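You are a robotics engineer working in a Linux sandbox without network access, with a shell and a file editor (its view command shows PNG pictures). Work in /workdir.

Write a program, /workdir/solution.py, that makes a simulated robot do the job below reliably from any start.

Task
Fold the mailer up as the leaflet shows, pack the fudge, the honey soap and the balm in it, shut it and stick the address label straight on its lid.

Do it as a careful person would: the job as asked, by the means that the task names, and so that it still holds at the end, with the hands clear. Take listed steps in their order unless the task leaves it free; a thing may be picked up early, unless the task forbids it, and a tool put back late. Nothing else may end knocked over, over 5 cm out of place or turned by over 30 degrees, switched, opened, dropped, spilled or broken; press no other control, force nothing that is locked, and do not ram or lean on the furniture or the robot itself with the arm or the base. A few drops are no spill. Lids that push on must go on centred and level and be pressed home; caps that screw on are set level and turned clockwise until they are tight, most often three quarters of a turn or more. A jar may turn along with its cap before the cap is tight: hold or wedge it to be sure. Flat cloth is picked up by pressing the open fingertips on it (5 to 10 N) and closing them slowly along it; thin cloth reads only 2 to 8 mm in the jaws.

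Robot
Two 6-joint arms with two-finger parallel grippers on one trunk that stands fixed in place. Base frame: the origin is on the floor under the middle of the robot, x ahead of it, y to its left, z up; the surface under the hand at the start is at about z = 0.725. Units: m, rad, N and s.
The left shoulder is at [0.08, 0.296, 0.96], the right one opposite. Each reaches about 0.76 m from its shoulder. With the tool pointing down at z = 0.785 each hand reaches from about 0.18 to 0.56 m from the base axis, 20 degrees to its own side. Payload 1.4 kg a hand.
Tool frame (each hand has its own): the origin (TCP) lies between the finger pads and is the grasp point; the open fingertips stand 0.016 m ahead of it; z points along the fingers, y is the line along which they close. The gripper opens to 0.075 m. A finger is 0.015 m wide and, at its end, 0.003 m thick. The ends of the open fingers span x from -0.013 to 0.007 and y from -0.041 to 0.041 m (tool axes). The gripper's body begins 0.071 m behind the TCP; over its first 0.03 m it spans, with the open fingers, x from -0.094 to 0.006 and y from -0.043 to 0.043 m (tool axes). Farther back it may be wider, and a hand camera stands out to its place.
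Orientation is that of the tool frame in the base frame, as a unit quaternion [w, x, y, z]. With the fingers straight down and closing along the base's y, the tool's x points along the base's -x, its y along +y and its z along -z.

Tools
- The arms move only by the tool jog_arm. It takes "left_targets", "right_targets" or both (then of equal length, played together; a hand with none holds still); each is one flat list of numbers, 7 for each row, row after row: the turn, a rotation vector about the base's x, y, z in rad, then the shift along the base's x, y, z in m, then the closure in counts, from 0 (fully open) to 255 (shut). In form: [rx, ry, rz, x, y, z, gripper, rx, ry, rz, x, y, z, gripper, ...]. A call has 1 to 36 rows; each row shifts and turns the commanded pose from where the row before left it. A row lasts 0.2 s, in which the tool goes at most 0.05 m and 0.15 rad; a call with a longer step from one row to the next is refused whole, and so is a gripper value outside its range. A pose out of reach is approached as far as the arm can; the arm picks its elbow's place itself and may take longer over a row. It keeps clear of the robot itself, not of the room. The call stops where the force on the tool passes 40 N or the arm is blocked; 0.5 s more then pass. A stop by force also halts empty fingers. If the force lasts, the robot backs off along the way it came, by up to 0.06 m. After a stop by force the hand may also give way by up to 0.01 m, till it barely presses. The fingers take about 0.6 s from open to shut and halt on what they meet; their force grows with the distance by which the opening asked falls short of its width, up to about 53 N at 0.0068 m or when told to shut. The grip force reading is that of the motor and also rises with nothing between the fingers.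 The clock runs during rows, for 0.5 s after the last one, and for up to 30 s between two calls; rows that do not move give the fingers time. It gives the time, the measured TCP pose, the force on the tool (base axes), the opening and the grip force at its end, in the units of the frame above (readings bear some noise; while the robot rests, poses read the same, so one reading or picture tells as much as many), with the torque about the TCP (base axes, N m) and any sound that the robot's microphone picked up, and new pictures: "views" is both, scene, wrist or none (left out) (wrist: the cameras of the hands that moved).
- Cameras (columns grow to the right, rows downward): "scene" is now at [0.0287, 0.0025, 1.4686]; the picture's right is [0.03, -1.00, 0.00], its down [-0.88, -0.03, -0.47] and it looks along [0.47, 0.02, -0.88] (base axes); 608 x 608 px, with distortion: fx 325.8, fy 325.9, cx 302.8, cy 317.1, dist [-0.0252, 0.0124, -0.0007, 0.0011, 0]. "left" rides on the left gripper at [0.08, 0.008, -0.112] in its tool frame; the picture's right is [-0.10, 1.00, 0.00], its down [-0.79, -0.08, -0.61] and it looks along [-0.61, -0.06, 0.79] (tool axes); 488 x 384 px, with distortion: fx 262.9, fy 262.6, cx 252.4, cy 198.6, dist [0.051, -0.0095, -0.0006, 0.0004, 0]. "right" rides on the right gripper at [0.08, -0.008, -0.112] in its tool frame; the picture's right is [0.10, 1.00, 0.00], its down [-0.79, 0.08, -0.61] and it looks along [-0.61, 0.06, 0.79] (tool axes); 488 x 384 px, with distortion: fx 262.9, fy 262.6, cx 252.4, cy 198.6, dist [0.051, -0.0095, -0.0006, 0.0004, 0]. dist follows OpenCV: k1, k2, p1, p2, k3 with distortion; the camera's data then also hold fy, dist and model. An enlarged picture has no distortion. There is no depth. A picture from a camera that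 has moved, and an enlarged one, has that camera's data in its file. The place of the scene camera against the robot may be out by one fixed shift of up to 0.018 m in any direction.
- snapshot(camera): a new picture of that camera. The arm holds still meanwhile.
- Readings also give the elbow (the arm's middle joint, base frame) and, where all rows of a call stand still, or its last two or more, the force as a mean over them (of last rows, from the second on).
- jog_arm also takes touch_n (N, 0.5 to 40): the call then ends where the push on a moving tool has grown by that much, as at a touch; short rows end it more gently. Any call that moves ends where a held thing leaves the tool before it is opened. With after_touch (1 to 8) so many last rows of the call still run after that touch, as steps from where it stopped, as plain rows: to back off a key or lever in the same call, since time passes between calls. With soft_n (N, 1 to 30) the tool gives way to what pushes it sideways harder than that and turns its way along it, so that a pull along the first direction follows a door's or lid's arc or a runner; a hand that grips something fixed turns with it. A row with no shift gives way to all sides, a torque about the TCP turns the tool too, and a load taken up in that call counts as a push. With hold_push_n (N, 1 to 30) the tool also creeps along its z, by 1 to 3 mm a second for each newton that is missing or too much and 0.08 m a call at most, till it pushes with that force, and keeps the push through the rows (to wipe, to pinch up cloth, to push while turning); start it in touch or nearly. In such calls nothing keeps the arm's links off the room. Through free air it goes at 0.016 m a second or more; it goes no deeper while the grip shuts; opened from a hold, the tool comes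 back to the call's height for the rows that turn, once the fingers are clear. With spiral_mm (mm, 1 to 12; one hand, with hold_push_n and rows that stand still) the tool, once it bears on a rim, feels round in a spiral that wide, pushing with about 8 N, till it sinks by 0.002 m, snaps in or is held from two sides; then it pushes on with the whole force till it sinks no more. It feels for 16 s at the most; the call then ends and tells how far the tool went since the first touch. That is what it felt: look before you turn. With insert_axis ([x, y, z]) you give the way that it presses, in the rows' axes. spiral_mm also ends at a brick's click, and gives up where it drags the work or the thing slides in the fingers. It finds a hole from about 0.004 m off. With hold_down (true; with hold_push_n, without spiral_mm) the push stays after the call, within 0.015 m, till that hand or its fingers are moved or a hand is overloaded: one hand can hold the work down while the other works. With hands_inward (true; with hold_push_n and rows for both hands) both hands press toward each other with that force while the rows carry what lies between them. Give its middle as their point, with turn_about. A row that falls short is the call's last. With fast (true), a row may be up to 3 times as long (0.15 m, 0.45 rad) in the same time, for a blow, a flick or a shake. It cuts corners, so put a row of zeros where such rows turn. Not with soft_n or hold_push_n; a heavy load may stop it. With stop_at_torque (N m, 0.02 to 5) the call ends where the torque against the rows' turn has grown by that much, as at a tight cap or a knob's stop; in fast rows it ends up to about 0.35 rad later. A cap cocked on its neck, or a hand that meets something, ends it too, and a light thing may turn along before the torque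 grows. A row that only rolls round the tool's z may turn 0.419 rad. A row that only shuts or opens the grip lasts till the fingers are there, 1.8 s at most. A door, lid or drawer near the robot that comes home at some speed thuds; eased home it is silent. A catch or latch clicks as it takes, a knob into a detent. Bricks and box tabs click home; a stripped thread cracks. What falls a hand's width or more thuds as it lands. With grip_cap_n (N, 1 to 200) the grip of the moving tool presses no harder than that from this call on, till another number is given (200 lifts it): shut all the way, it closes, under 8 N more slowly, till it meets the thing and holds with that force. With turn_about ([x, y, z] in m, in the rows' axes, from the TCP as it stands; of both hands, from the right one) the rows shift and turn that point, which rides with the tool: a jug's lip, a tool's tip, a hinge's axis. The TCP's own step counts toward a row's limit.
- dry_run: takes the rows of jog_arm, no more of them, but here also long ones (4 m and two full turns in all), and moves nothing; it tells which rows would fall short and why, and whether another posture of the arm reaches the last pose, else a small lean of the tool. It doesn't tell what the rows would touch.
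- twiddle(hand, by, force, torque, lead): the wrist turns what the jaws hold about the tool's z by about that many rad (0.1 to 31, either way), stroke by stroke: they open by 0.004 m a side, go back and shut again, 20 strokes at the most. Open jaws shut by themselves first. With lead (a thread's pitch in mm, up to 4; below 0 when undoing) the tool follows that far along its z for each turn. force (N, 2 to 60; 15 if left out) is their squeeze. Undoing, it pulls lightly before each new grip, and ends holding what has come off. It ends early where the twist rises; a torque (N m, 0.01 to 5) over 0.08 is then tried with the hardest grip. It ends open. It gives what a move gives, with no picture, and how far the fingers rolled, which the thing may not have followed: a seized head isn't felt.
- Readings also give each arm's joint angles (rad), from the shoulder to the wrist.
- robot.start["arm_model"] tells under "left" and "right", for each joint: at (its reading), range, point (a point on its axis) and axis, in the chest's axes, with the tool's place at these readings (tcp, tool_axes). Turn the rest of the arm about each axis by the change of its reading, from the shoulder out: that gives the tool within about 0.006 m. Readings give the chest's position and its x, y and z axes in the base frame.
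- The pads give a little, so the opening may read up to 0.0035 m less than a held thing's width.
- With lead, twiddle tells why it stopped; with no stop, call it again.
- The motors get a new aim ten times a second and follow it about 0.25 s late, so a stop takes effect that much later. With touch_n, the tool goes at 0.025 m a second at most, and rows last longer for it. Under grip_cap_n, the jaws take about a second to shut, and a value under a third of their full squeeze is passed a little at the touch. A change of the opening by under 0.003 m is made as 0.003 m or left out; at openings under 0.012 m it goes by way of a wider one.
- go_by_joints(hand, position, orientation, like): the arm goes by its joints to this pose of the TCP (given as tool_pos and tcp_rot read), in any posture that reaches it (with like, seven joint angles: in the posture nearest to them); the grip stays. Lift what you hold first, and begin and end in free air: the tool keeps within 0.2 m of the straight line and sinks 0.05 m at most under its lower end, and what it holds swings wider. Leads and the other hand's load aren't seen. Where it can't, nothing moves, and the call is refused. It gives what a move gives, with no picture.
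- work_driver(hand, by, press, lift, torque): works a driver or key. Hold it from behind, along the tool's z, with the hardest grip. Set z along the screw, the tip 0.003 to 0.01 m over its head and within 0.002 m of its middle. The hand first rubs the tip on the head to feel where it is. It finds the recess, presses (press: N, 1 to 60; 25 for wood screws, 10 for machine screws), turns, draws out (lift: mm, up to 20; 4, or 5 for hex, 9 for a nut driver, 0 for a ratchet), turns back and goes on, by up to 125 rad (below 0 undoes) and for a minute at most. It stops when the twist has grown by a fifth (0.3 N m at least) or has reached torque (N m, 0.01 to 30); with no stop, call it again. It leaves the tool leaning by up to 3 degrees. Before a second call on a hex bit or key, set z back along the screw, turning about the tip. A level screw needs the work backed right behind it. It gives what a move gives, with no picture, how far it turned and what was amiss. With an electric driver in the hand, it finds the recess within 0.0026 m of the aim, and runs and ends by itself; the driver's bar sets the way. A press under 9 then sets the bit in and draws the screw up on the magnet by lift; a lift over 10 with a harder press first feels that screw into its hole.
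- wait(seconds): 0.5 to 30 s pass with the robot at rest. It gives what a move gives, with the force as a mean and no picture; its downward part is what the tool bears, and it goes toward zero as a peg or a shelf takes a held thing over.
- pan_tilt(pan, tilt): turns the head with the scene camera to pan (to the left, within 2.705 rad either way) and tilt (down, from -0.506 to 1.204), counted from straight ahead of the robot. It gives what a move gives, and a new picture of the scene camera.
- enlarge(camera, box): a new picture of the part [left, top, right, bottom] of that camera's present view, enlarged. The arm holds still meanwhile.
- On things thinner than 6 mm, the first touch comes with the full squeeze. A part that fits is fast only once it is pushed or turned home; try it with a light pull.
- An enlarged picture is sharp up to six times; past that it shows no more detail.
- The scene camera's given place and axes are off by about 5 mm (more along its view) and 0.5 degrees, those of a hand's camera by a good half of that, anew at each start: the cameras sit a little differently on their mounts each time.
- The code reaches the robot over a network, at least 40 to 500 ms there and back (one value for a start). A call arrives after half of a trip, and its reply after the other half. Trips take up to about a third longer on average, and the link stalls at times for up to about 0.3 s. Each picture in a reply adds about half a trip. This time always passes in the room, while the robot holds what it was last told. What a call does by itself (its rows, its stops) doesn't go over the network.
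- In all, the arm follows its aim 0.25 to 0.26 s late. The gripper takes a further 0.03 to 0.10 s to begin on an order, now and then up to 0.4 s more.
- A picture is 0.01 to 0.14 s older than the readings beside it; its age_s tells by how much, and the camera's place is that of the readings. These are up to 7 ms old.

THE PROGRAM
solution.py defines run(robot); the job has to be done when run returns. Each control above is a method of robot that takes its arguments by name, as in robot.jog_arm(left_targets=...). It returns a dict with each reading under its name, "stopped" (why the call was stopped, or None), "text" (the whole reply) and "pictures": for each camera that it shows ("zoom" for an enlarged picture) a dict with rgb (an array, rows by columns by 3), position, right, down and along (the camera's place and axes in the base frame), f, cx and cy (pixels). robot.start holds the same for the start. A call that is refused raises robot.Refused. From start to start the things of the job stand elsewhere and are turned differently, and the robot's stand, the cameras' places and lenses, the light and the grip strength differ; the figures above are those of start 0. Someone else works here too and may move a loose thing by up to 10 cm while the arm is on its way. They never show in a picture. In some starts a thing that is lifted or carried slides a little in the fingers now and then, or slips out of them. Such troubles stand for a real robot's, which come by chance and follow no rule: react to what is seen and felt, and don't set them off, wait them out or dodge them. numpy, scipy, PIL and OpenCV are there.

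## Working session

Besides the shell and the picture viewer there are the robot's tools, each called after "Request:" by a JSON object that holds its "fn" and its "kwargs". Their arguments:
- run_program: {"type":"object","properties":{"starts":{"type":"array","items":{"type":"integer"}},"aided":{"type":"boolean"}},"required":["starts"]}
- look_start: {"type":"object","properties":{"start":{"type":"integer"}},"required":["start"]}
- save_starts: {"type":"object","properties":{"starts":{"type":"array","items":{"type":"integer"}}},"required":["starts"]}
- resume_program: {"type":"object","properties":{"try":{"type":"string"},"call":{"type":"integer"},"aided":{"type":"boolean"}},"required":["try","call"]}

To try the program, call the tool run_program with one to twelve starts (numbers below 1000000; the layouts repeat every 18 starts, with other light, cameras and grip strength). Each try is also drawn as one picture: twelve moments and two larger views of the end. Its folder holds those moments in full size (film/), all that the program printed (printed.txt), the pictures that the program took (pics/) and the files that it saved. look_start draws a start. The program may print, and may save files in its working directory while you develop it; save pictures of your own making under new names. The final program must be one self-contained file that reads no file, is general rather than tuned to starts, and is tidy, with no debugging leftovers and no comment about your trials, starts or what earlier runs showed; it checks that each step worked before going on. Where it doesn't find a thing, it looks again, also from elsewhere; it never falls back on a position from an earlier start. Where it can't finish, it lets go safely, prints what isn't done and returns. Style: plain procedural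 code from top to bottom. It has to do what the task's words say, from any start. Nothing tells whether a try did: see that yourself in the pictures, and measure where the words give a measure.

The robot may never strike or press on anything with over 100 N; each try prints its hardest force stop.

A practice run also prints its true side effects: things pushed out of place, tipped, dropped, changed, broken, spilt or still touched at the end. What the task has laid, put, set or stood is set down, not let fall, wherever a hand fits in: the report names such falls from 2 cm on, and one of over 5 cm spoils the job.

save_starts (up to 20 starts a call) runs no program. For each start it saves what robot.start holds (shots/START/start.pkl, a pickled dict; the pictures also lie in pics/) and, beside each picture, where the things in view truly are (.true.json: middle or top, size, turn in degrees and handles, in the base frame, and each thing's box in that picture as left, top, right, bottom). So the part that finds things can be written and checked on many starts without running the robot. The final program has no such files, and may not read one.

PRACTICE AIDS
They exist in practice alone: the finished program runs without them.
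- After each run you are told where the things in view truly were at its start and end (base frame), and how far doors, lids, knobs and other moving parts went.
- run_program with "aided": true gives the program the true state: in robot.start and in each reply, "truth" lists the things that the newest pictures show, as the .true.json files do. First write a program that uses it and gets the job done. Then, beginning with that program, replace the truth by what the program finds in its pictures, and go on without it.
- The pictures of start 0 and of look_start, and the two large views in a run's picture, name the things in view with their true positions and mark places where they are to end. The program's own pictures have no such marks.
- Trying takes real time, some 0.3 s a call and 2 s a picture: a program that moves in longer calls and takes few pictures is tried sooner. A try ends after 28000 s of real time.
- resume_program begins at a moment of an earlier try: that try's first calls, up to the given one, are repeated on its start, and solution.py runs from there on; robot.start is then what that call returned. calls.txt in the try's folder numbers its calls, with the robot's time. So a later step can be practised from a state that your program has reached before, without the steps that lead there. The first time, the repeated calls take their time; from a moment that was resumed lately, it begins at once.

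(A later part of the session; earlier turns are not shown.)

```bash
cd /workdir && cat src/30_cam.py src/35_model.py src/40_blank.py src/45_track.py
```

```text
# ---------------------------------------------------------------- cameras

def given_camera(picture):
    axes = np.stack([picture["right"], picture["down"], picture["along"]], 1)
    return pose(squared_up(axes), 1e3 * np.array(picture["position"]))


def view_of(picture, camera):
    """A picture with its lens, the best known pose of its camera and a measure of yellowness."""
    rgb = picture["rgb"][..., :3].astype(np.float32)
    view = {"rgb": rgb, "camera": camera, "f": vec(picture["f"], picture.get("fy") or picture["f"]),
            "centre": vec(picture["cx"], picture["cy"]), "dist": picture.get("dist"),
            "yellow": (np.minimum(rgb[..., 0], rgb[..., 1]) - rgb[..., 2]) / (rgb.sum(-1) + 20)}
    if camera == "scene":
        view["pose"] = S["scene"] @ given_camera(picture)
    else:
        view["joints"] = joints(camera)
        view["pose"] = true_eye(S[camera], view["joints"])
    return view


def snapshot(camera):
    return view_of(S["robot"].snapshot(camera=camera)["pictures"][camera], camera)


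def close_up(points, margin=10.0):
    """An enlarged scene picture that holds these points."""
    spots = project(S["overview"], points)
    middle, half = (spots.max(0) + spots.min(0)) / 2, max(51, (spots.max(0) - spots.min(0)).max() / 2 + margin)
    size = S["overview"]["rgb"].shape[0]
    half = min(half, size / 2 - 1)
    middle = np.clip(middle, half, size - 1 - half)
    box = [int(v) for v in (*(middle - half), *(middle + half))]
    return view_of(S["robot"].enlarge(camera="scene", box=box)["pictures"]["zoom"], "scene")


def project(view, points, camera_pose=None):
    c = apply(inv(view["pose"] if camera_pose is None else camera_pose), points)
    depth = np.maximum(c[..., 2], 1.0)
    x, y = c[..., 0] / depth, c[..., 1] / depth
    if view["dist"] is not None:
        k1, k2, p1, p2, k3 = view["dist"]
        r2 = np.minimum(x * x + y * y, 3.0)
        k = 1 + r2 * (k1 + r2 * (k2 + r2 * k3))
        x, y = x * k + 2 * p1 * x * y + p2 * (r2 + 2 * x * x), y * k + p1 * (r2 + 2 * y * y) + 2 * p2 * x * y
    return np.stack([x, y], -1) * view["f"] + view["centre"]


def sample(image, spots, order=1):
    return map_coordinates(image, [spots[..., 1], spots[..., 0]], order=order, mode="constant")


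def from_above(view, image, frame, xs, ys):
    """The image as it lies on the x-y plane of a frame: rows go with xs, columns with ys."""
    x, y = np.meshgrid(xs, ys, indexing="ij")
    spots = project(view, apply(frame, np.stack([x, y, 0 * x], -1))).astype(np.float32)
    return cv2.remap(image, spots[..., 0], spots[..., 1], cv2.INTER_LINEAR)


def unhidden(view):
    """1 where the picture shows the room, 0 at its rim and behind the shut fingers of its own hand."""
    mask = np.zeros(view["rgb"].shape[:2], np.uint8)
    mask[3:-3, 3:-3] = 1
    if view["camera"] != "scene":
        own = [(235, 148), (210, 200), (165, 250), (160, 275), (90, 285), (90, 384), (445, 384), (445, 285),
               (345, 270), (335, 240), (290, 195), (270, 148)]
        cv2.fillPoly(mask, [np.array(own)], 0)
    return mask


# ---------------------------------------------------------------- the mailer's panels and creases

CARD = 3.0
HALF_PANELS = {  # parent, crease's axis, a point on it, outline of the left half or left panel on the flat blank
    "floor": (None, Y, (0, 0), [(-56.5, 0), (-56.5, 93.4), (56.5, 93.4), (56.5, 0)]),
    "front": ("floor", Y, (-56.5, 0), [(-108.2, 0), (-111.3, 7.4), (-118.7, 10.5), (-118.7, 90.3), (-56.5, 90.3), (-56.5, 0)]),
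    "back": ("floor", -Y, (56.5, 0), [(56.5, 0), (56.5, 90.3), (119.06, 90.3), (119.06, 0)]),
    "lid": ("back", -Y, (119.06, 0), [(119.06, 0), (119.06, 83.6), (228.6, 83.6), (228.6, 0)]),
    "tuck": ("lid", -Y, (228.6, 0), [(228.6, 0), (228.6, 77.6), (266, 77.6), (275, 75.2), (282.8, 68), (286, 60), (286, 0)]),
    "front ear": ("front", X, (0, 89.85), [(-116.9, 89.85), (-115, 117.8), (-101.8, 142.3), (-63.6, 142.3), (-59.8, 138.6), (-59.8, 89.85)]),
    "back ear": ("back", X, (0, 89.85), [(59.8, 89.85), (59.8, 138.6), (63.6, 142.3), (101.8, 142.3), (115, 117.8), (116.9, 89.85)]),
    "wing": ("lid", X, (0, 82.1), [(122, 82.1), (126.6, 99.2), (133.8, 109.6), (143.9, 119), (156, 127.8), (169.2, 136.3),
                                   (203.8, 136.3), (223.2, 82.1)]),
    "outer": ("floor", X, (0, 93.4), [(-57.9, 93.4), (-57.9, 156.3), (57.9, 156.3), (57.9, 93.4)]),
    "top": ("outer", X, (0, 156.3), [(-53.8, 156.3), (-53.8, 163.1), (53.8, 163.1), (53.8, 156.3)]),
    "inner": ("top", X, (0, 163.1), [(-53.6, 163.1), (-50.9, 224), (50.9, 224), (53.6, 163.1)]),
}


def build_panels():
    panels = {}
    for name, (parent, axis, (u, v), half) in HALF_PANELS.items():
        half = np.array(half, float)
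        if v == 0:
            panels[name] = (parent, axis, vec(u, 0, CARD / 2), np.vstack([half, half[-2:0:-1] * [1, -1]]))
        for side in SIDES if v else ():
            above = parent if parent in panels else f"{side} {parent}"
            panels[f"{side} {name}"] = (above, SIGN[side] * axis, vec(0, SIGN[side] * v, CARD / 2), (half * [1, SIGN[side]])[::SIGN[side]])
    return panels


PANELS = build_panels()


def panel_pose(name, angles):
    """Carries points of a panel from the flat blank to their place in the mailer's frame."""
    parent, axis, point, _ = PANELS[name]
    return np.eye(4) if parent is None else panel_pose(parent, angles) @ turn(axis, angles.get(name, 0.0), point)


# ---------------------------------------------------------------- the flat blank, and calibration against it

RIM = [  # free edges of the left half, clockwise as seen from above
    [(-118.7, 10.5), (-118.7, 90.3)],
    [(-116.9, 90.3), (-115.0, 117.8), (-101.8, 142.3), (-63.6, 142.3), (-59.8, 138.6)],
    [(-57.9, 145), (-57.9, 157)],
    [(-53.8, 158), (-50.9, 224.0), (-42, 224.0)], [(-18, 224.0), (18, 224.0)], [(42, 224.0), (50.9, 224.0), (53.8, 158)],
    [(57.9, 157), (57.9, 145)],
    [(59.8, 138.6), (63.6, 142.3), (101.8, 142.3), (115.3, 117.8), (116.8, 95)],
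    [(126.6, 99.2), (133.8, 109.6), (143.9, 119), (156, 127.8), (169.2, 136.3), (203.8, 136.3), (222.7, 83.6)],
    [(231, 77.6), (266, 77.6), (275, 75.2), (282.8, 68), (286, 60), (286, 0)],
]
SLOTS = [[(u, 84.6), (u + 24, 84.6), (u + 24, 89.4), (u, 89.4), (u, 84.6)] for u in (-42, 18)]


def edge_points(lines, spacing=3.0):
    """Points along the edges of both halves of the blank's top face, with their outward normals."""
    points, normals = [], []
    for line in lines:
        for a, b in zip(np.array(line[:-1], float), np.array(line[1:], float)):
            count = max(1, int(np.linalg.norm(b - a) / spacing))
            du, dv = unit(b - a)
            for u, v in a + np.outer((np.arange(count) + 0.5) / count, b - a):
                points += [(u, v, CARD), (u, -v, CARD)]
                normals += [(-dv, du, 0), (-dv, -du, 0)]
    return np.array(points), np.array(normals)


def find_edges(view, points, normals, tangents, reach, camera_pose=None):
    """Looks across each model edge for the step from card to background.

    Gives the spots found, the edges' normals in the picture and which of them were found.
    """
    spots = project(view, points, camera_pose)
    along = unit(project(view, points + tangents, camera_pose) - spots + 1e-9)
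    across = np.stack([-along[:, 1], along[:, 0]], 1)
    across *= np.sign(((project(view, points + normals, camera_pose) - spots) * across).sum(1))[:, None]
    s = np.arange(-reach - 2, reach + 2.01, 0.5)
    lines = spots[:, None] + across[:, None] * s[None, :, None]
    warmth = sample(view["rgb"][..., 0] - view["rgb"][..., 2], lines)
    yellow, free = sample(view["yellow"], lines), sample(unhidden(view), lines, 0)
    step, s = warmth[:, 2:-6] - warmth[:, 6:-2], s[4:-4]
    valid = step * (yellow[:, :-8] > 0.15) * (yellow[:, 8:] < 0.1) * free[:, :-8] * free[:, 8:]
    best = (np.minimum(valid, 60) * np.exp(-0.5 * (s / reach) ** 2) if reach > 6 else valid).argmax(1)
    each, inner = np.arange(len(best)), np.clip(best, 1, len(s) - 2)
    a, b, c = (step[each, inner + k] for k in (-1, 0, 1))
    offset = s[inner] + 0.5 * np.clip(0.5 * (a - c) / np.minimum(a - 2 * b + c, -1e-3), -1, 1)
    return spots + across * offset[:, None], across, (valid[each, best] > 15) & (best == inner)


def locate_camera(view, blank, reaches=(40, 30, 20, 12, 8, 5, 3, 3)):
    """The camera's pose from the outline of the flat blank, with its weight matrix; None if it does not fit."""
    points, normals = edge_points(RIM + SLOTS)
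    points, normals = apply(blank, points), normals @ blank[:3, :3].T
    tangents, T = np.cross(normals, Z), view["pose"]
    for reach in reaches:
        spots, across, found = find_edges(view, points, normals, tangents, reach, T)
        if found.sum() < 60:
            return None
        stiff = vec(55, 55, 55, 0.3, 0.3, 0.3) * reach if reach > 6 else np.full(6, 1e-3)
        for _ in range(3):
            def miss(x):
                return ((project(view, points[found], T @ twist(x)) - spots[found]) * across[found]).sum(1)
            r = miss(np.zeros(6))
            weight = 1 / np.sqrt(1 + (r / max(0.5, (reach - 2) / 4)) ** 2)
            x, H = gauss_newton(lambda x: np.r_[weight * miss(x), stiff * x], np.zeros(6), [1e-5] * 3 + [1e-2] * 3, 1)
            T = T @ twist(x)
    return (T, H) if np.mean(np.abs(r) < 1.0) > 0.75 else None


def blank_mask(us, vs):
    half = np.array([p for line in RIM for p in line])
    outline = np.vstack([half, half[::-1] * [1, -1]])
    mask = np.zeros((len(us), len(vs)), np.float32)
    cells = np.stack([(outline[:, 1] - vs[0]) / (vs[1] - vs[0]), (outline[:, 0] - us[0]) / (us[1] - us[0])], 1)
    cv2.fillPoly(mask, [np.round(cells * 16).astype(np.int32)], 1.0, shift=4)
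    return mask


def search_blank(view):
    """The flat blank's pose on the table, by trying its shape in every direction; None if it is not in sight."""
    us, vs = np.arange(-150, 316, 4.0), np.arange(-256, 257, 4.0)
    shape = 2 * blank_mask(us, vs) - 1
    card = (view["yellow"] > 0.17).astype(np.float32)
    xs = np.arange(-600, 601, 4.0)
    best = (0.0, None)
    for angle in range(-90, 91, 3):
        frame = shift(400, 0, TABLE) @ turn(Z, angle)
        score = cv2.matchTemplate(from_above(view, card, frame @ shift(0, 0, CARD), xs, xs), shape, cv2.TM_CCORR)
        i, j = np.unravel_index(score.argmax(), score.shape)
        if score[i, j] > best[0]:
            best = (score[i, j], frame @ shift(xs[i] - us[0], xs[j] - vs[0], 0))
    return best[1] if best[0] > 0.6 * (shape > 0).sum() else None


def fit_arm(side):
    """Joint offsets, mount error and camera error that explain the hand camera's views of the blank."""
    arm = S[side]
    spread = np.r_[[0.04] * 6, [0.012] * 3, 25, 25, 6, [0.005] * 3, [2.5] * 3]
    slack = np.diag([0.002] * 3 + [0.6] * 3) ** 2
    weights = [np.linalg.inv(np.linalg.cholesky(2 * np.linalg.inv(H) + slack)) for _, _, H in arm["views"]]

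    def misses(error):
        deltas = [inv(T) @ true_eye(arm, q, error) for q, T, _ in arm["views"]]
        return np.array([W @ np.r_[rotvec(D), D[:3, 3]] for W, D in zip(weights, deltas)])

    trust = np.ones((len(weights), 1))
    for _ in range(3):
        arm["error"], _ = gauss_newton(lambda e: np.r_[(trust * misses(e)).ravel(), e / spread], arm["error"], spread * 1e-3, 2)
        sizes = np.linalg.norm(misses(arm["error"]), axis=1, keepdims=True)
        trust = 1 / np.sqrt(1 + (sizes / 5) ** 2)
    return sizes.ravel()


# ---------------------------------------------------------------- following the mailer as it is folded

def rim_samples(outline, spacing=5.0):
    """Points along a panel's outline on both faces, with the outline's direction at each."""
    points, tangents = [], []
    for a, b in zip(outline, np.roll(outline, -1, 0)):
        count = int(np.linalg.norm(b - a) / spacing)
        for k in range(count):
            points += [(*(a + (b - a) * (k + 0.5) / count), w) for w in (0.0, CARD)]
            tangents += [(*unit(b - a), 0.0)] * 2
    return np.array(points), np.array(tangents)


RIMS = {name: rim_samples(panel[3]) for name, panel in PANELS.items()}


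def corners(name, box, angles):
    outline = PANELS[name][3]
    return apply(box @ panel_pose(name, angles), [(*p, w) for w in (0.0, CARD) for p in outline])


def silhouette(view, box, angles):
    mask = np.zeros(view["yellow"].shape, np.uint8)
    for name in PANELS:
        hull = cv2.convexHull(np.clip(project(view, corners(name, box, angles)), -4000, 4000).astype(np.float32))
        cv2.fillConvexPoly(mask, np.round(hull * 16).astype(np.int32), 1, shift=4)
    return mask


def placed_rims(box, angles):
    poses = {name: box @ panel_pose(name, angles) for name in PANELS}
    points = np.vstack([apply(poses[name], RIMS[name][0]) for name in PANELS])
    tangents = np.vstack([RIMS[name][1] @ poses[name][:3, :3].T for name in PANELS])
    middles = np.vstack([[apply(poses[name], RIMS[name][0].mean(0))] * len(RIMS[name][0]) for name in PANELS])
    return points, tangents, unit(points - middles)


def fit_mailer(view, box, angles, loose, reaches=(30, 20, 12, 8, 5, 3, 3)):
    """The pose, and the crease angles named in loose (with their spreads), that match the card's silhouette.

    Also gives the share of the silhouette that was found where it should be.
    """
    names = list(loose)
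    spread = np.r_[20, 20, 8, [loose[name] for name in names]]

    def state(x):
        return box @ shift(x[0], x[1], 0) @ turn(Z, x[2]), {**angles, **{n: angles.get(n, 0.0) + d for n, d in zip(names, x[3:])}}

    x = np.zeros(len(spread))
    for reach in reaches:
        points, tangents, outward = placed_rims(*state(x))
        spots, across, found = find_edges(view, points, outward, tangents, reach)
        model = project(view, points)
        rim = (sample(silhouette(view, *state(x)), model + 2.0 * across, 0) == 0) & (sample(unhidden(view), model, 0) == 1)
        found &= rim

        def miss(x):
            return ((project(view, placed_rims(*state(x))[0][found]) - spots[found]) * across[found]).sum(1)

        for _ in range(2):
            scale = max(0.7, (reach - 2) / 4)
            weight = 0.4 / scale / np.sqrt(1 + (miss(x) / scale) ** 2)
            x, _ = gauss_newton(lambda x: np.r_[weight * miss(x), x / spread], x, np.full(len(x), 0.01), 1)
    return (*state(x), (np.abs(miss(x)) < 1.5).sum() / max(1, rim.sum()))


def look_at_mailer(**loose):
    """Updates the mailer's pose and creases from the scene camera."""
    view = close_up(np.vstack([corners(name, S["box"], S["angles"]) for name in PANELS]), 12)
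    spreads = {name: 8.0 for name, angle in S["angles"].items() if angle and name not in S["firm"]}
    S["box"], S["angles"], share = fit_mailer(view, S["box"], S["angles"], {**spreads, **loose})
    return share
```

```bash
cd /workdir && cat src/46_things.py src/48_route.py src/50_start.py src/60_handling.py
```

```text
# ---------------------------------------------------------------- finding the other things

THINGS = {  # colour, length, width, height of the top face, thickness of what has that colour
    "fudge": ("purple", 89, 47, 18, 18), "soap": ("green", 68, 43, 18, 18), "balm": ("white", 43, 43, 18, 0), "label": ("white", 85, 60, 75, 0)}
GRID = np.arange(100, 901, 2.0), np.arange(-700, 701, 2.0)


def colour(view, name):
    """How much (0 to 1) each pixel has this colour. White is judged against the table's brightness."""
    r, g, b = np.log(cv2.GaussianBlur(view["rgb"], (0, 0), 0.6) + 4).transpose(2, 0, 1)
    red, blue = r - g, b - g
    teal = np.minimum(-red - 0.15, blue + 0.2) / 0.1
    dim = np.median(r[teal > 0.5]) if np.mean(teal > 0.5) > 0.02 else np.percentile(r, 20)
    return np.clip({"purple": (np.minimum(red + 0.15, blue) - 0.1) / 0.12, "green": (np.minimum(-red, -blue) - 0.08) / 0.15, "teal": teal,
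                    "white": np.minimum((r - dim - 0.45) / 0.45, (0.38 - np.maximum(np.abs(red), np.abs(blue))) / 0.15)}[name], 0, 1)


def shape_of(name):
    _, length, width, top, thick = THINGS[name]
    around = np.radians(np.arange(0, 360, 15))
    outline = np.c_[np.cos(around), np.sin(around)] if length == width else np.array([(1, 1), (1, -1), (-1, -1), (-1, 1)])
    return np.array([(*p, w) for p in outline * (length / 2, width / 2) for w in (top, top - thick)])


def contrast(view, image, points, band):
    """How much more of the colour lies just inside the outline of these points than just outside it."""
    hull = cv2.convexHull(project(view, points).astype(np.float32))[:, 0]
    sides = np.roll(hull, -1, 0) - hull
    lengths = np.linalg.norm(sides, axis=1) + 1e-6
    spots = (hull + sides * np.linspace(0.08, 0.92, 9)[:, None, None, None]
             + (sides[:, ::-1] * (1, -1) / lengths[:, None]) * band * vec(-1, -0.4, 0.4, 1)[:, None, None])
    return vec(0.5, 0.5, -0.5, -0.5) @ sample(image, spots).mean(0) @ lengths / lengths.sum()


def fit_thing(view, image, name, T):
    """Shifts and turns a thing from T till its outline matches; gives the quality of the match and the pose."""
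    shape = shape_of(name)
    scale = np.linalg.norm(np.diff(project(view, apply(T, [(0, 0, 18), (0, 1, 18)])), axis=0))
    for step in (8, 4, 2, 1, 0.4):
        def rated(T):
            return contrast(view, image, apply(T, shape), max(1.5, 1.5 * step * scale, 1.5 * scale)), T

        tries = [shift(s * step * axis) for s in (1, -1) for axis in (X, Y)] + [turn(Z, s * 1.5 * step) for s in (1, -1)]
        best = max((rated(T @ turn(Z, a)) for a in range(0, 180 if step == 8 else 1, 15)), key=lambda found: found[0])
        while (better := max((rated(best[1] @ D) for D in tries), key=lambda found: found[0]))[0] > best[0] + 1e-4:
            best = better
        T = best[1]
    return best


def spot_thing(view, name, ground=0.0):
    """The best match for a thing anywhere in a picture, standing this high above the table; None where there is none."""
    tint, length, width, top, _ = THINGS[name]
    image = colour(view, tint)
    r = np.hypot(*np.meshgrid(*[np.arange(-70, 71, 2.0)] * 2))
    inner, outer = r < width / 2, np.abs(r - np.hypot(length, width * (length != width)) / 2 - 11) < 5
    flat = from_above(view, image, shift(0, 0, TABLE + ground + top), *GRID)
    score = cv2.filter2D(flat, -1, (inner / inner.sum() - outer / outer.sum()).astype(np.float32))
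    found = []
    while len(found) < 3 and score.max() > 0.3:
        i, j = np.unravel_index(score.argmax(), score.shape)
        found.append(fit_thing(view, image, name, shift(GRID[0][i], GRID[1][j], TABLE + ground)))
        cv2.circle(score, (int(j), int(i)), 25, 0, -1)
    quality, T = max(found, key=lambda found: found[0], default=(0, None))
    if DEBUG: print(name, [round(float(f[0]), 2) for f in found], end=" ")  #D
    return T if quality > 0.5 else None


def outlines(view, image):
    """Convex outlines on the table of the patches that have a colour, the largest first."""
    flat = from_above(view, image, shift(0, 0, TABLE), *GRID)
    flat = cv2.morphologyEx((flat > 0.5).astype(np.uint8), cv2.MORPH_OPEN, np.ones((5, 5), np.uint8))
    patches = sorted(cv2.findContours(flat, cv2.RETR_EXTERNAL, cv2.CHAIN_APPROX_SIMPLE)[0], key=cv2.contourArea, reverse=True)
    return [np.c_[GRID[0][p[:, 0, 1]], GRID[1][p[:, 0, 0]]].astype(np.float32) for p in patches if cv2.contourArea(p) > 1500]


def survey_table(view):
    """Notes the part of the table that is in sight and the leaflet that stands on it."""
    S["table"] = cv2.convexHull(np.vstack(outlines(view, colour(view, "teal"))))
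    for patch in outlines(view, colour(view, "white")):
        if abs(patch[:, 1].mean()) < 400 and patch[:, 0].mean() > 550:
            hull = cv2.approxPolyDP(cv2.convexHull(patch), 6, True)[:, 0]
            a, b = max(zip(hull, np.roll(hull, -1, 0)), key=lambda e: abs(e[0][1] - e[1][1]) - 1.5 * (e[0][0] + e[1][0]))
            foot = shift(*(a + b) / 2, TABLE) @ turn(Z, wrap(np.degrees(np.arctan2(*(b - a)[::-1])) - 90, 180))
            S["things"]["leaflet"] = block(foot @ turn(Y, 12), 0, np.linalg.norm(b - a), 280)
            return


# ---------------------------------------------------------------- keeping clear of things

BODY = np.array([(86, 0, -135, 20), *[(x, y, -86, 12) for x in (-4, -33, -62, -90) for y in (-43, 0, 43)], (-44, 0, -125, 31),
                 (-44, 0, -152, 31), (-44, 0, -180, 31), (-82, 0, -110, 15), (15, 0, -138, 8), (50, 0, -136, 8)], float)
FINGER = np.array([(1, 2, -5, 6), (-5, 3, -19, 11), (-3, 5, -38, 10), (-25, 5, -40, 13), (-4, 9, -60, 12), (-28, 9, -60, 14), (-52, 9, -64, 14)], float)
DETOURS = sorted(itertools.product((0, -70, -140), (0, 70, 140, -70), (0, 60, 120, 200)), key=np.linalg.norm)


def bulk(side, q, width):
    """Middles and radii of balls that fill camera, hand, fingers, load, wrist and forearm, in this order."""
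    T, points, axes = chain(S[side], q)
    finger = FINGER + (0, width / 2, 0, 0)
    balls = np.vstack([BODY, finger, finger * (1, -1, 1, 1), *S[side]["load"]])
    wrist = apply(T, (-44, 0, -183)) - 45 * axes[4]
    arm = [wrist, (wrist + points[3]) / 2, *np.linspace(points[3], points[2], 6)]
    return np.vstack([apply(T, balls[:, :3]), arm]), np.r_[balls[:, 3], [39] * len(arm)]


def ease(side, q):
    """How comfortable a posture is: the least of the degrees left in the joints and the millimetres to the robot and the table."""
    low, high = S[side]["range"].T
    p, r = bulk(side, q, 0.0)
    _, points, _ = chain(S[side], q)
    margins = r + np.r_[26, [10] * (len(p) - 9), [0] * 8]
    trunk = np.hypot(np.maximum(p[:, 0] - 151, 0), np.maximum(np.abs(p[:, 2] - 827) - 20, 0))
    column = np.vstack([np.linspace(points[0] * (1, 1, 0) + 850 * Z, points[1], 5), np.linspace(points[1], points[2], 8)])
    own = np.linalg.norm(p[:-6, None] - column, axis=2).min(1) - margins[:-6] - 40
    table = (p[:, 2] - r)[np.r_[:len(BODY), -8:0]].min() - TABLE - 3
    return min(np.degrees(np.minimum(q - low, high - q)).min(), (trunk - margins).min(), own.min(), table)


def leeway(side, T):
    q = posture(side, T)
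    return -100.0 if q is None else ease(side, q)


def block(T, length, width, height):
    """Points that fill a block standing on T."""
    return apply(T, list(itertools.product(*(np.linspace(a, b, int((b - a) / 14) + 2) for a, b in
                                             ((-length / 2, length / 2), (-width / 2, width / 2), (0, height))))))


def panel_points(outline):
    grid = itertools.product(*(np.arange(a + 7, b, 14) for a, b in zip(outline.min(0), outline.max(0))))
    inner = [(u, v, CARD / 2) for u, v in grid if cv2.pointPolygonTest(outline.astype(np.float32), (float(u), float(v)), False) > 0]
    return np.vstack([*inner, rim_samples(outline, 9.0)[0]] if inner else [rim_samples(outline, 9.0)[0]])


SHEETS = {name: panel_points(panel[3]) for name, panel in PANELS.items()}


def mailer_points(box, angles):
    return np.vstack([apply(box @ panel_pose(name, angles), SHEETS[name]) for name in PANELS])


def obstacles():
    return cKDTree(np.vstack([mailer_points(S["box"], S["angles"]), *S["things"].values()]))


def room(side, q, width, tree):
    """How far (mm) the arm keeps from these obstacles and from the other arm."""
    arm, other = S[side], OTHER[side]
    p, r = bulk(side, q + arm["error"][:6], width)
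    p = apply(mount(arm, arm["error"]), p)
    p2, r2 = bulk(other, S[other]["aim"], S[other]["width"])
    apart = np.linalg.norm(bulk(side, q, width)[0][:, None] - p2, axis=2) - r[:, None] - r2
    return min((tree.query(p)[0] - r).min(), apart.min() - 5, p[:, 2].min() - TABLE)


def route(side, goal, width):
    """Postures that lead to the goal posture clear of everything, by the smallest detour that does."""
    arm, tree = S[side], obstacles()

    def margin(q):
        return min(room(side, q, width, tree), ease(side, q) + 18)

    def worst(stops, bar):
        least = np.inf
        for a, b in zip(stops, stops[1:]):
            for s in np.linspace(0, 1, int(np.abs(b - a).max() / 0.05) + 3)[1:]:
                least = min(least, margin(a + s * (b - a)))
                if least < bar:
                    return least
        return least

    wanted, best = min(22, margin(arm["aim"]) - 3, margin(goal) - 3), (-np.inf, None)
    for (x, y, z), shares in itertools.product(DETOURS, ((0.5,), (0, 1), (0.75,), (0.25,))):
        by = [arm["aim"] + s * (goal - arm["aim"]) for s in shares]
        stops = [solve(arm, shift(x, SIGN[side] * y, z) @ true_tip(arm, q), q)[0] for q in by] + [goal]
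        best = max(best, (worst([arm["aim"], *stops], best[0]), stops), key=lambda found: found[0])
        if best[0] >= wanted:
            break
    if (x, y, z) != (0, 0, 0): print("   detour", side, (x, y, z), shares, round(best[0]), round(wanted))  #D
    if best[0] < min(0, wanted - 5):
        raise Failed(f"the {side} hand finds no free way")
    return best[1]


def travel(goals, width=None):
    """Takes each hand ({side: pose}) through free air. After a stop, the robot is told the goal outright as well."""
    for side, goal in goals.items():
        arm, q = S[side], posture(side, goal)
        if q is None:
            raise Failed(f"the {side} hand cannot reach {np.round(goal[:3, 3])}")
        wide = arm["width"] if width is None else width
        go(side, *[(stop, wide) for stop in route(side, q, max(wide, arm["width"]))], speed=220, settle=1)
        if arm["lost"]:
            T = chain(arm, q)[0] @ shift(0, 0, -TIP)
            w = rotvec(T)
            half = np.linalg.norm(w) / 2
            S["reply"] = S["robot"].go_by_joints(hand=side, position=(T[:3, 3] / 1e3).tolist(), like=np.insert(q, 2, 0.0).tolist(),
                                                 orientation=np.r_[np.cos(half), np.sin(half) * unit(w)].tolist())
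            arm.update(aim=q, sent=T, lost=False)


def park_pose(side):
    return hand((300, SIGN[side] * 480, 980), yaw=SIGN[side] * 20)


def park(*sides):
    travel({side: park_pose(side) for side in sides})


def begin(robot):
    S.clear()
    S.update(robot=robot, reply=robot.start, scene=np.eye(4), firm=set(), things={})
    for side in SIDES:
        S[side] = read_arm(robot.start, side)
    move({side: [(park_pose(side), 0.0)] for side in SIDES}, speed=220)
    S["overview"] = snapshot("scene")
    blank = search_blank(S["overview"])
    if blank is None:
        raise Failed("the flat mailer was not found")
    view = close_up(apply(blank, edge_points(RIM)[0]), 15)
    T, H = locate_camera(view, blank, (20, 12, 8, 5, 3, 3))
    S["scene"] = T @ inv(view["pose"])
    S["overview"]["pose"] = T
    S["box"], S["angles"] = blank, {}


def calibration_poses(side):
    arm, sign = S[side], SIGN[side]
    wanted = [(0, 0, 0), (-60, 0, 0), (-110, 0, 0), (-90, 0, 35), (-40, -30, 0), (0, 0, -45), (0, 30, 0),
              (0, 0, 40), (50, 0, -35), (70, 0, 0), (40, -25, 0), (0, 15, -20)]
    poses, q = [], arm["aim"]
    for yaw, pitch, roll in wanted:
        for far in (260, 300, 220, 340):
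            T = hand((0, 0, 0), sign * yaw, pitch, sign * roll)
            eye = T @ arm["eye"]
            look = eye[:3, :3] @ unit((0, -0.25, 1))
            T = shift(apply(S["box"], (20, sign * 30, 0)) - far * look - eye[:3, 3]) @ T
            if T[2, 3] > TABLE + 100 and solve(arm, T, arm["at"])[1] < 0.1:
                poses.append(T)
                break
    return poses


def calibrate(side):
    arm = S[side]
    for T in calibration_poses(side):
        reply = go(side, T, speed=220, settle=1, views="wrist")
        view = view_of(reply["pictures"][side], side)
        found = locate_camera(view, S["box"])
        if found:
            arm["views"].append((view["joints"], *found))
            sizes = fit_arm(side)
    print(side, len(arm["views"]), np.round(sizes, 1), np.round(np.degrees(arm["error"][:9]), 2), np.round(arm["error"][9:12], 1), np.round(arm["error"][15:], 1))  #D
    park(side)


# ---------------------------------------------------------------- ways of handling card

FINGERS = np.array([(x, y * np.interp(h, (0, 15, 28, 42, 58), (3, 5, 8, 13, 19)), -h) for h in range(0, 60, 2) for y in (-1, 1)
                    for x in np.linspace(7, -4 - 0.97 * h, 8)])


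def pause(seconds):
    S["reply"] = S["robot"].wait(seconds=seconds)


def up(height, T):
    return shift(0, 0, height) @ T


def here(side):
    """The fingertips' place in the mailer's frame."""
    return apply(inv(S["box"]), tip(side)[:3, 3])


def on(name, angle, point):
    """Where a point given on the flat blank lies in the mailer's frame, when its panel is folded by this angle."""
    return apply(panel_pose(name, {**S["angles"], name: angle}), point)


def from_side(side, p, behind, above, spin=0.0):
    """The hand reaching in to p from its own side, its wrist swung by these angles towards the lid and upwards."""
    sign = SIGN[side]
    return S["box"] @ hand(p, -sign * behind, 0, -sign * (90 - above)) @ turn(Z, sign * spin)


def touching(name, angle, point, T):
    """The shut hand, turned as T, with its tips at a point of a folded panel and backed off till it only touches the outside."""
    panel = S["box"] @ panel_pose(name, {**S["angles"], name: angle})
    T = pose(T, apply(panel, (*point, CARD / 2)))
    p = apply(inv(panel) @ T, FINGERS)
    outline = PANELS[name][3].astype(np.float32)
    over = np.array([cv2.pointPolygonTest(outline, (float(u), float(v)), False) >= 0 for u, v, _ in p])
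    return shift(-panel[:3, 2] * np.max(p[over, 2])) @ T


def reached(side, T):
    q, short = solve(S[side], T, joints(side))
    if short > 8:
        raise Failed(f"the {side} hand cannot reach {np.round(T[:3, 3])}")
    return q


def lead(side, T, width=None, steady=False, **options):
    """Goes to a pose against a load, ahead of it by as much as the soft joints are now behind.

    With steady, the other hand, which holds the mailer, makes up for what it has given way.
    """
    other = OTHER[side]
    paths = {side: [(reached(side, T) + S[side]["aim"] - joints(side), S[side]["width"] if width is None else width)]}
    if steady:
        paths[other] = [S[other]["aim"] + S["steady"]["joints"] - joints(other)]
    return move(paths, **{"speed": 80, **options})


def relax(side, *path):
    """Takes the load off both hands after a steadied push."""
    move({side: path, OTHER[side]: [S["steady"]["aim"]] * len(path)}, speed=60)


def loaded(side, T, push, point=(0, 0, 0)):
    """Joint aims that make the soft arm rest at T while a point of the hand pushes with this force (N)."""
    q = reached(side, T)
    now, points, axes = chain(S[side], q)
    return q + np.cross(axes, (apply(now, point) - points) / 1e3) @ push / STIFFNESS


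def bear_down(side, spot, load, aside=0.0):
    """From a place without load just above a spot, presses down on it with about this force, and with another aside."""
    free = force(side)[2]
    go(side, loaded(side, up(-load / 12, spot), aside - 0.8 * load * Z), speed=40, settle=2)
    for _ in range(4):
        missing = load - (force(side)[2] - free)
        if abs(missing) < 1.5 + 0.1 * load:
            break
        go(side, up(-np.clip(missing / 4, -2, 3), aim(side)), speed=20, settle=2)


def hold(side, spot, load, aside=0.0):
    """Presses the shut fingers on a spot of the mailer, which follows them as far as they slide."""
    travel({side: up(80, spot)}, 0.0)
    go(side, up(6, spot), settle=1)
    bear_down(side, spot, load, aside)
    S["box"] = shift((tip(side) - spot)[:3, 3] * (1, 1, 0)) @ S["box"]


def ease_off(*sides, rise=60):
    """Lets the arms' springs relax and lifts the hands."""
    move({side: [up(2, tip(side)), up(10, tip(side))] for side in sides}, speed=50)
    move({side: [up(rise, aim(side))] for side in sides}, speed=200)


def drag(goal, spots):
    """Slides the mailer over the table under the fingertips of both hands."""
    travel({side: up(90, S["box"] @ spots[side]) for side in SIDES}, 0.0)
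    move({side: [up(6, S["box"] @ spots[side])] for side in SIDES}, settle=1)
    for side in SIDES:
        bear_down(side, S["box"] @ spots[side], 9)
    carry = goal @ inv(S["box"])
    ends = {side: carry @ tip(side) for side in SIDES}
    for _ in range(3):
        move({side: [shift((ends[side] - tip(side))[:3, 3] * (1, 1, 0)) @ aim(side)] for side in SIDES}, speed=60, settle=1)
    ease_off(*SIDES)
    S["box"] = blend(S["box"], goal, 0.85)


def take_handle(side):
    """Pinches the raised front wall, stands it upright and holds the mailer down by it."""
    def grip(angle):
        return S["box"] @ turn(Y, angle - 90, (-56.5, 0, CARD / 2)) @ hand((-56.5, SIGN[side] * 38, 27), -SIGN[side] * 90, 33)

    G = grip(S["angles"]["front"])
    travel({side: up(40, G @ shift(0, 0, -45))}, 36.0)
    go(side, G @ shift(0, 0, -45), G, speed=100, settle=1)
    go(side, 0.0, settle=3, grip_cap_n=200)
    go(side, grip(90), speed=40, settle=1)
    S["angles"]["front"] = 90.0
    bear_down(side, grip(90), 10)
    look_at_mailer()
    S["handle"] = inv(S["box"]) @ tip(side)
    st("handle", side); show(); print(opening(side))  #D


def take_side_wall(side, pitch=8, goal=None):
    """Pinches a finished side wall, moves the mailer by it if asked to, and holds it down."""
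    grip = hand((-33, SIGN[side] * 88.5, 42) if pitch > 20 else (-22, SIGN[side] * 88.5, 34), 0, pitch)
    G = S["box"] @ grip
    travel({side: up(100, G)}, 34.0)
    go(side, G, speed=100, settle=1)
    go(side, 0.0, settle=3, grip_cap_n=25)
    if goal is not None:
        go(side, up(8, G), up(8, goal @ grip), goal @ grip, speed=80, settle=1)
        S["box"] = goal
    bear_down(side, S["box"] @ grip, 12)
    look_at_mailer()
    S["handle"] = inv(S["box"]) @ tip(side)
    S["steady"] = {"joints": joints(side), "aim": S[side]["aim"]}
    st("wall", side); show(); print(opening(side))  #D


def leave_handle(side):
    go(side, tip(side), speed=40)
    go(side, 28.0, settle=1, grip_cap_n=200)
    go(side, up(100, aim(side)), speed=150)
    park(side)
    look_at_mailer()
```

```bash
cd /workdir && cat src/70_fold.py src/75_lid.py src/78_pack.py
```

```text
# ---------------------------------------------------------------- folding

def wing_stroke():
    """The shut fingertips slide over the table against the left wing's edge, push on it and lift it."""
    def pusher(angle, w, push=0.0, short=0.0):
        a, before = np.radians((angle, start))
        T = S["box"] @ hand((186, 84 + short + 54 * np.cos(a), w + 54 * (np.sin(a) - np.sin(before))), 0, 5, -12)
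        return loaded("left", T, -push * S["box"][:3, 1]) if push else T

    start = max(0.0, S["angles"]["left wing"])
    travel({"left": pusher(start, 70, short=8)}, 0.0)
    go("left", pusher(start, 6, short=8), settle=1)
    bear_down("left", pusher(start, 0, short=8), 6)
    w = apply(inv(S["box"]), aim("left")[:3, 3])[2]
    go("left", *[pusher(start, w + rise, push) for push, rise in ((1, 3), (3.5, 3), (3.5, 3), (3.5, -1), (13, 0))], speed=25, settle=1)
    st("in", "left")  #D
    go("left", *[pusher(start, w + rise, 13) for rise in (2, 4, 6)],
       *[pusher(start + (72 - start) * s, w + 6, push) for s, push in zip(np.arange(1, 9) / 8, (13, 13, 13, 13, 10, 7, 5, 4))], speed=30)
    pause(3)
    st("bent", "left")  #D
    go("left", pusher(50, w + 20, short=10), pusher(0, 110, short=30), speed=100)


def bend_wing():
    """Bends the left wing up from the flat blank, so that it can be pinched."""
    hold("right", S["box"] @ hand((160, -10, CARD), 40, 32), 25, 5 * S["box"][:3, 1])
    S["angles"]["left wing"] = 0.0
    for _ in range(5):
        wing_stroke()
        S["angles"]["left wing"] += 20
        print(look_at_mailer(**{"left wing": 30})); show()  #D
        if S["angles"]["left wing"] > 28:
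            break
    ease_off("right")
    park(*SIDES)
    look_at_mailer()
    show(); truth()  #D


def lift_lid():
    """Pinches the bent wing and swings lid and back wall up by it."""
    def grip(back, lid, wing):
        flat = hand((184, 116, CARD / 2), 0, 0, -90)
        return S["box"] @ panel_pose("left wing", {"back": back, "lid": lid, "left wing": wing}) @ flat

    wing = S["angles"]["left wing"]
    travel({"left": grip(0, 0, wing) @ shift(0, 0, -70)}, 22.0)
    go("left", grip(0, 0, wing), speed=100, settle=1)
    st("around", "left", "right")  #D
    go("left", 0.0, settle=3)
    hold("right", S["box"] @ hand((-32, -5, CARD), 90, 17, -17), 22)
    st("pinched", "left"); print(opening("left"))  #D
    for angles in ((15, 0, wing), (35, 0, 35), (55, -5, 25), (72, -15, 15), (88, -27, 5)):
        lead("left", grip(*angles))
        st(angles, "left", "right")  #D
    pause(2)
    go("left", grip(70, -15, 10), grip(50, -5, 15), speed=100)
    go("left", 30.0, settle=1)
    go("left", aim("left") @ shift(0, 0, -50))
    S["angles"].update({"back": 48.0, "lid": -5.0, "left wing": 15.0})
    look_at_mailer(back=15, lid=10)
    show(); truth()  #D


def raise_back_wall():
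    """Pushes the half-raised back wall far over from outside, so that it springs back to about upright."""
    def pusher(angle, r, v, behind, above):
        return from_side("left", on("back", angle, (56.5 + r, v, -5)), behind, above)

    now = S["angles"]["back"] - 6
    go("left", (pusher(now, 70, 165, 12, 18), 0.0), pusher(now, 70, 74, 12, 18), settle=1)
    st("behind", "left")  #D
    for angle, r, behind, above in ((70, 60, 12, 18), (88, 55, 10, 20), (102, 53, 10, 25), (114, 52, 10, 30), (126, 52, 8, 35),
                                    (137, 52, 6, 38), (146, 52, 4, 40), (154, 52, 4, 40), (156, 52, 4, 40)):
        lead("left", pusher(angle, r, 74, behind, above))
        st(angle, "left")  #D
    pause(6)
    go("left", *[pusher(angle, 53, v, 10, above) for angle, v, above in ((110, 74, 30), (75, 74, 18), (75, 170, 18))], speed=80)
    ease_off("right")
    go("left", up(100, aim("left")))
    park(*SIDES)
    S["angles"].update(back=80.0, lid=-25.0)
    look_at_mailer(back=10, lid=20)
    show(); truth()  #D


def raise_front_wall():
    """Rocks the mailer back by its lid, sets a fingertip under the front wall and pushes that far over."""
    def rocker(angle):
        a, b = apply(turn(Y, angle, (57, 0, 0)) @ panel_pose("lid", S["angles"]), [(119, 20, 4.5), (229, 20, 4.5)])
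        return S["box"] @ hand(a + (b - a) * (126 - a[0]) / (b[0] - a[0]), -45, 30)

    def pusher(u, w, lean):
        return S["box"] @ hand((u, -25, w), 90, 10, -lean)

    def pushing(angle):
        lean = np.interp(angle, (20, 70, 150), (22, 30, 48))
        face = np.radians(lean - 8)
        u, _, w = on("front", angle, (-103.5, 0, -3))
        if angle < 70:
            u, _, w = on("front", angle, (-118.7, 0, 0)) + 18 * vec(np.sin(face), 0, -np.cos(face)) - 4.5 * X
        return pusher(u, max(w, 5), lean)

    travel({"right": pusher(-140, 60, 12), "left": shift(-30, 0, 30) @ rocker(0)}, 0.0)
    go("left", rocker(-2), settle=1)
    for angle in (8, 16, 22, 27):
        lead("left", rocker(angle), speed=50, settle=1)
    go("right", pusher(-135, 14, 15), pusher(-104, 8, 22), speed=80, settle=1)
    bear_down("right", pusher(-104, 0, 22), 5)
    st("under", "right", "left")  #D
    go("left", shift(-30, 0, 70) @ aim("left"), speed=60)
    spot = S["box"] @ hand((10, -15, CARD), -90, 22)
    travel({"left": up(100, spot)})
    go("left", up(22, spot), up(12, spot), speed=80, settle=1)
    bear_down("left", spot, 22)
    S["angles"].update(front=20.0, back=S["angles"]["back"] - 8)
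    look_at_mailer(front=15)
    st("held", "right", "left"); show()  #D
    for angle in (30, 42, 55, 72, 88, 102, 115, 127, 137, 145, 150, 152):
        lead("right", pushing(angle))
        st(angle, "right")  #D
    pause(6)
    go("right", pushing(120), pushing(90), pushing(72), shift(-15, 0, 80) @ pushing(72), speed=80)
    ease_off("left")
    park(*SIDES)
    S["angles"]["front"] = 82.0
    look_at_mailer()
    show(); truth()  #D


EAR_WAYS = {  # the ear's angle, then yaw, pitch and roll of the left hand that pushes it
    "front": ((-15, -85, 30, 15), (10, -70, 40, 5), (40, -45, 45, -10), (70, -20, 40, -25), (95, 0, 30, -35), (120, 0, 22, -42),
              (138, 0, 18, -45), (153, 0, 15, -45)),
    "back": ((-25, -10, 20, -45), (10, -20, 35, -35), (40, -30, 45, -30), (70, -30, 45, -30), (95, -30, 45, -30), (120, -30, 45, -30),
             (138, -30, 45, -30), (153, -30, 45, -30))}


def fold_ear(side, wall):
    """Pushes an ear far in with the fingertips, so that it springs back to a right angle."""
    name, sign = f"{side} {wall} ear", SIGN[side]
    point = (-86 if wall == "front" else 86, sign * 130)
    way = [touching(name, angle, point, S["box"] @ hand((0, 0, 0), sign * yaw, pitch, sign * roll))
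           for angle, yaw, pitch, roll in EAR_WAYS[wall]]
    outside = shift(S["box"][:3, 1] * sign * 30) @ way[0]
    travel({side: up(70, outside)}, 0.0)
    go(side, outside, way[0], speed=100, settle=1)
    for T in way[1:]:
        lead(side, T)
    pause(4)
    st("ear", side)  #D
    go(side, way[5], way[4], way[3], up(70, way[3]), speed=100)
    S["angles"][name] = 88.0


def straighten_back_wall(side):
    """Nudges the back wall upright, where its crease's friction holds it."""
    def pusher(angle, v=74):
        return from_side(side, on("back", angle, (103, SIGN[side] * v, -5)), -10, 20)

    travel({side: up(40, pusher(58, 170))}, 0.0)
    go(side, pusher(58, 150), pusher(58), speed=100, settle=1)
    for angle in (78, 90, 93):
        lead(side, pusher(angle), settle=1)
    go(side, pusher(72), pusher(72, 170), up(80, pusher(72, 170)), speed=100)
    S["angles"]["back"] = 82.0


def straddling(side, outer, top, inner, r, low, u, pitch):
    """The open hand with one fingertip on the outer wall and one on the inner wall, folded by these angles; also its opening."""
    sign, angles = SIGN[side], {"left outer": outer, "left top": top, "left inner": inner}
    a = apply(panel_pose("left inner", angles), (0, 163.1 + r, -0.5))[1:]
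    b = apply(panel_pose("left outer", angles), (0, 93.4 + low, -0.5))[1:]
    (v, w), (dv, dw) = (a + b) / 2, a - b
    lean = 90 - np.degrees(np.arctan2(-dv, dw))
    return S["box"] @ shift(u, sign * v, w) @ turn(X, -sign * lean) @ hand((0, 0, 0), 0, pitch), np.clip(np.hypot(dv, dw), 13, OPEN)


def raise_side(side):
    """Tilts the mailer by its front wall, sets the fingertips under the side wall and stands that up."""
    sign, other = SIGN[side], OTHER[side]

    def tilted(angle):
        return turn(X, sign * angle, (0, -sign * 93, 0))

    def under(tilt, angle, above, r=112, below=0):
        a = np.radians(angle)
        p = apply(tilted(tilt), (-15, sign * (93.4 + r * np.cos(a)), 1.5 + r * np.sin(a))) - below * Z
        return from_side(side, p, -8, above)

    go(other, tip(other), S["box"] @ tilted(24) @ S["handle"], speed=50, settle=1)
    st("tilted", other)  #D
    travel({side: up(60, under(24, 0, 22, 170, 25))}, 0.0)
    go(side, under(24, 0, 22, 170, 25), under(24, 0, 22, 112, 25), under(24, 0, 20, 112, 8), speed=100, settle=1)
    st("under", side); photo("under")  #D
    move({other: [S["box"] @ tilted(12) @ S["handle"], up(2, S["box"] @ S["handle"])],
          side: [under(12, 28, 18), under(0, 55, 16)]}, speed=40, settle=1)
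    bear_down(other, S["box"] @ S["handle"], 12)
    st("lowered", side, other)  #D
    for angle in (62, 72):
        lead(side, under(0, angle, 15))
    S["angles"].update({f"{side} outer": 67.0, f"{side} top": 7.0, f"{side} inner": 7.0})
    look_at_mailer()
    st("raised", side, other); show()  #D


def roll_side(side):
    """Rolls the inner wall over the ears between the two fingertips, then presses the wall down till its tabs click."""
    for state in ((88, 20, 16, 44, 38, -10, 10), (91, 42, 20, 46, 40, 5, 22), (91, 55, 38, 46, 34, 18, 33), (91, 68, 50, 46, 28, 28, 42),
                  (91, 78, 66, 46, 25, 33, 47), (91, 77, 86, 46, 22, 33, 49), (90, 72, 102, 46, 21, 31, 51)):
        lead(side, *straddling(side, *state), speed=60, settle=1)
        st(state[:3], side)  #D
    leave_handle(OTHER[side])
    park(OTHER[side])
    go(side, tip(side), speed=30)
    for cap in (10, 25, 50):
        go(side, 0.0, grip_cap_n=cap, settle=4)
        st(("squeezed", cap, opening(side)), side)  #D
        if opening(side) < 11.5:
            break
    go(side, 0.0, grip_cap_n=3, settle=2)
    spot, free, clicks = tip(side), force(side)[2], 0
    for k in range(1, 12):
        reply = go(side, up(-2.0 * k, true_tip(S[side], loaded(side, spot, -min(2.0 * k, 14) * Z, (6, 0, -75)))), speed=20, settle=1)
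        clicks += reply["text"].count("click")
        st((k, opening(side)), side)  #D
        if force(side)[2] - free > 27 or reply["stopped"]:
            break
    go(side, up(3, tip(side)), speed=30)
    go(side, 30.0, grip_cap_n=200, settle=1)
    go(side, aim(side) @ shift(0, 0, -60), up(60, aim(side) @ shift(0, 0, -70)), speed=100)
    park(side)
    S["angles"].update({f"{side} {name}": 90.0 for name in ("outer", "top", "inner")}, front=88.0, back=88.0)
    look_at_mailer()
    show(); truth()  #D


def across(p, pitch, side, outward=33):
    """The hand at p with one finger ahead of the other, leaning towards the robot."""
    return S["box"] @ shift(p) @ turn(Y, -pitch) @ turn(X, -SIGN[side] * outward) @ hand((0, 0, 0), SIGN[side] * -90)


def on_lid(name, point, **angles):
    return apply(panel_pose(name, {**S["angles"], **angles}), point)


def fold_tuck(side):
    """Pinches the tuck flap and bends it forward, then pushes it on past a right angle with one finger."""
    def at(lid, tuck, r, w=CARD / 2):
        return on_lid("tuck", (228.6 + r, SIGN[side] * 35, w), lid=lid, tuck=tuck)

    def pushing(lid, tuck):
        return across(at(lid, tuck, 46, 0), 50, side) @ shift(0, -SIGN[side] * 20, 0)

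    back, lid, tuck = (S["angles"].get(name, 0.0) for name in ("back", "lid", "tuck"))
    G = across(at(lid, tuck, 32), max(15.0, back + lid + tuck - 90), side)
    travel({side: G @ shift(0, 0, -60)}, 60.0)
    go(side, G, speed=100, settle=1)
    st("around", side)  #D
    go(side, 0.0, settle=3, grip_cap_n=200)
    st("pinched", side)  #D
    for lid, tuck in ((-26, 45), (-26, 65), (-28, 88)):
        lead(side, across(at(lid, tuck, 35), back + lid + tuck - 90, side))
        st(tuck, side)  #D
    go(side, (across(at(-26, 80, 35, -4), 50, side) @ shift(0, -SIGN[side] * 20, 0), 40.0), pushing(-22, 74), speed=60)
    st("open", side)  #D
    for tuck in (90, 104, 116, 124):
        lead(side, pushing(-20, tuck), settle=1)
        st(tuck, side)  #D
    pause(4)
    go(side, pushing(-20, 95), pushing(-20, 65), pushing(-20, 65) @ shift(0, 0, -60), speed=80)
    park(side)
    S["angles"].update(lid=-20.0, tuck=72.0)
    look_at_mailer(lid=15, tuck=15)
    show(); truth()  #D


def fold_wing(side):
    """One finger pushes the wing round, the other ends behind the lid, and they squeeze it far over."""
    sign, rest = SIGN[side], S["angles"]["lid"]

    def funnel(angle, ahead, above, give, slack=0.0):
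        a, b = np.radians((angle, ahead))
        v, n = 42 * np.cos(a) + 2 * np.sin(a), 42 * np.sin(a) - 2 * np.cos(a)
        width = 56.0 if angle < 100 else slack + (n + 1.5) * np.cos(b) - (v - 1.5) * np.sin(b)
        lid = S["box"] @ panel_pose("lid", {**S["angles"], "lid": rest + give})
        T = lid @ shift(173, sign * (82.1 + v), CARD / 2 + n) @ turn(X, sign * ahead) @ hand((0, 0, 0), -sign * above, 0, -sign * 90)
        return T @ shift(0, sign * width / 2, 0), float(width)

    behind = funnel(-30, 25, 38, 0)[0]
    travel({side: up(40, behind @ shift(0, 0, -60))}, 56.0)
    go(side, behind @ shift(0, 0, -60), behind, speed=100, settle=1)
    st("behind", side)  #D
    for state in ((15, 25, 38, 8), (40, 25, 35, 12), (65, 25, 30, 12), (90, 22, 20, 10), (112, 14, 12, 8, 11), (130, 8, 6, 6, 3), (145, 5, 6, 5),
                  (158, 5, 6, 5), (162, 5, 6, 5)):
        lead(side, *funnel(*state), steady=True, settle=1)
        st(state, side); print(opening(side))  #D
    pause(4)
    relax(side, funnel(130, 8, 6, 5, 5), funnel(105, 16, 12, 5, 11), funnel(80, 25, 25, 5))
    go(side, up(40, aim(side) @ shift(0, 0, -70)))
    park(side)
    S["angles"][f"{side} wing"] = 90.0
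    look_at_mailer(lid=15)
    show(); truth()  #D


# ---------------------------------------------------------------- packing

GOODS = {  # length and width; across the mailer, where it comes down and where it ends; its lean and its yaw there
    "fudge": (90, 48, -50, -50, -12, 0), "soap": (70, 45, 4.5, 4.5, 0, 0), "balm": (49, 49, 56.5, 49.5, 0, -90)}


def grasps(name, pitches):
    """The left hand's poses round a good, across its width, the most comfortable first."""
    T = S["goods"][name]
    yaws = range(-150, 151, 30) if name == "balm" else heading(T) + vec(0, 180)
    found = [(min(25, leeway("left", G), leeway("left", up(90, G))), -k, G) for k, pitch in enumerate(pitches) for yaw in yaws
             for G in [hand((*T[:2, 3], TABLE + 7), yaw, pitch)]]
    return [G for ease, _, G in sorted(found, key=lambda f: f[:2], reverse=True) if ease > 2]


def pack(name):
    """Sets a good down in its place in the mailer."""
    length, width, start, end, lean, yaw = GOODS[name]
    G = grasps(name, (12, 5) if name == "balm" else (30, 26, 34))[0]
    pitch = np.degrees(np.arccos(-G[2, 2]))
    travel({"left": up(70, G)}, OPEN)
    go("left", up(25, G), G, speed=100, settle=1)
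    go("left", width + 12.0)
    go("left", 0.0, grip_cap_n=6, settle=4); st(("gripped", opening("left")), "left")  #D
    go("left", up(100, G), speed=120)
    S["left"]["load"] = [(*apply(inv(G), apply(S["goods"][name], (x * (length - width) / 2, 0, 9))), width / 2 + 5) for x in (-1, 1)]

    def place(v, w):
        return S["box"] @ shift(3, v, CARD + w + width / 2 * np.sin(np.radians(abs(lean)))) @ turn(X, lean) @ hand((0, 0, 7), yaw, pitch)

    travel({"left": place(start, 95)})
    go("left", place(start, 30), speed=80, settle=1)
    lead("left", place(start, 30), settle=1); st("above", "left")  #D
    lead("left", place(start, 2), speed=40, settle=1); st(("down", opening("left")), "left")  #D
    if end != start:
        lead("left", place(end, 2), speed=30, settle=1); st(("slid", opening("left")), "left")  #D
    S["left"]["load"] = []
    go("left", width + 4.0, grip_cap_n=200, settle=1)
    go("left", shift(0, 0, 0) @ aim("left") @ shift(0, 0, -20), place(end, 95), speed=80)
```

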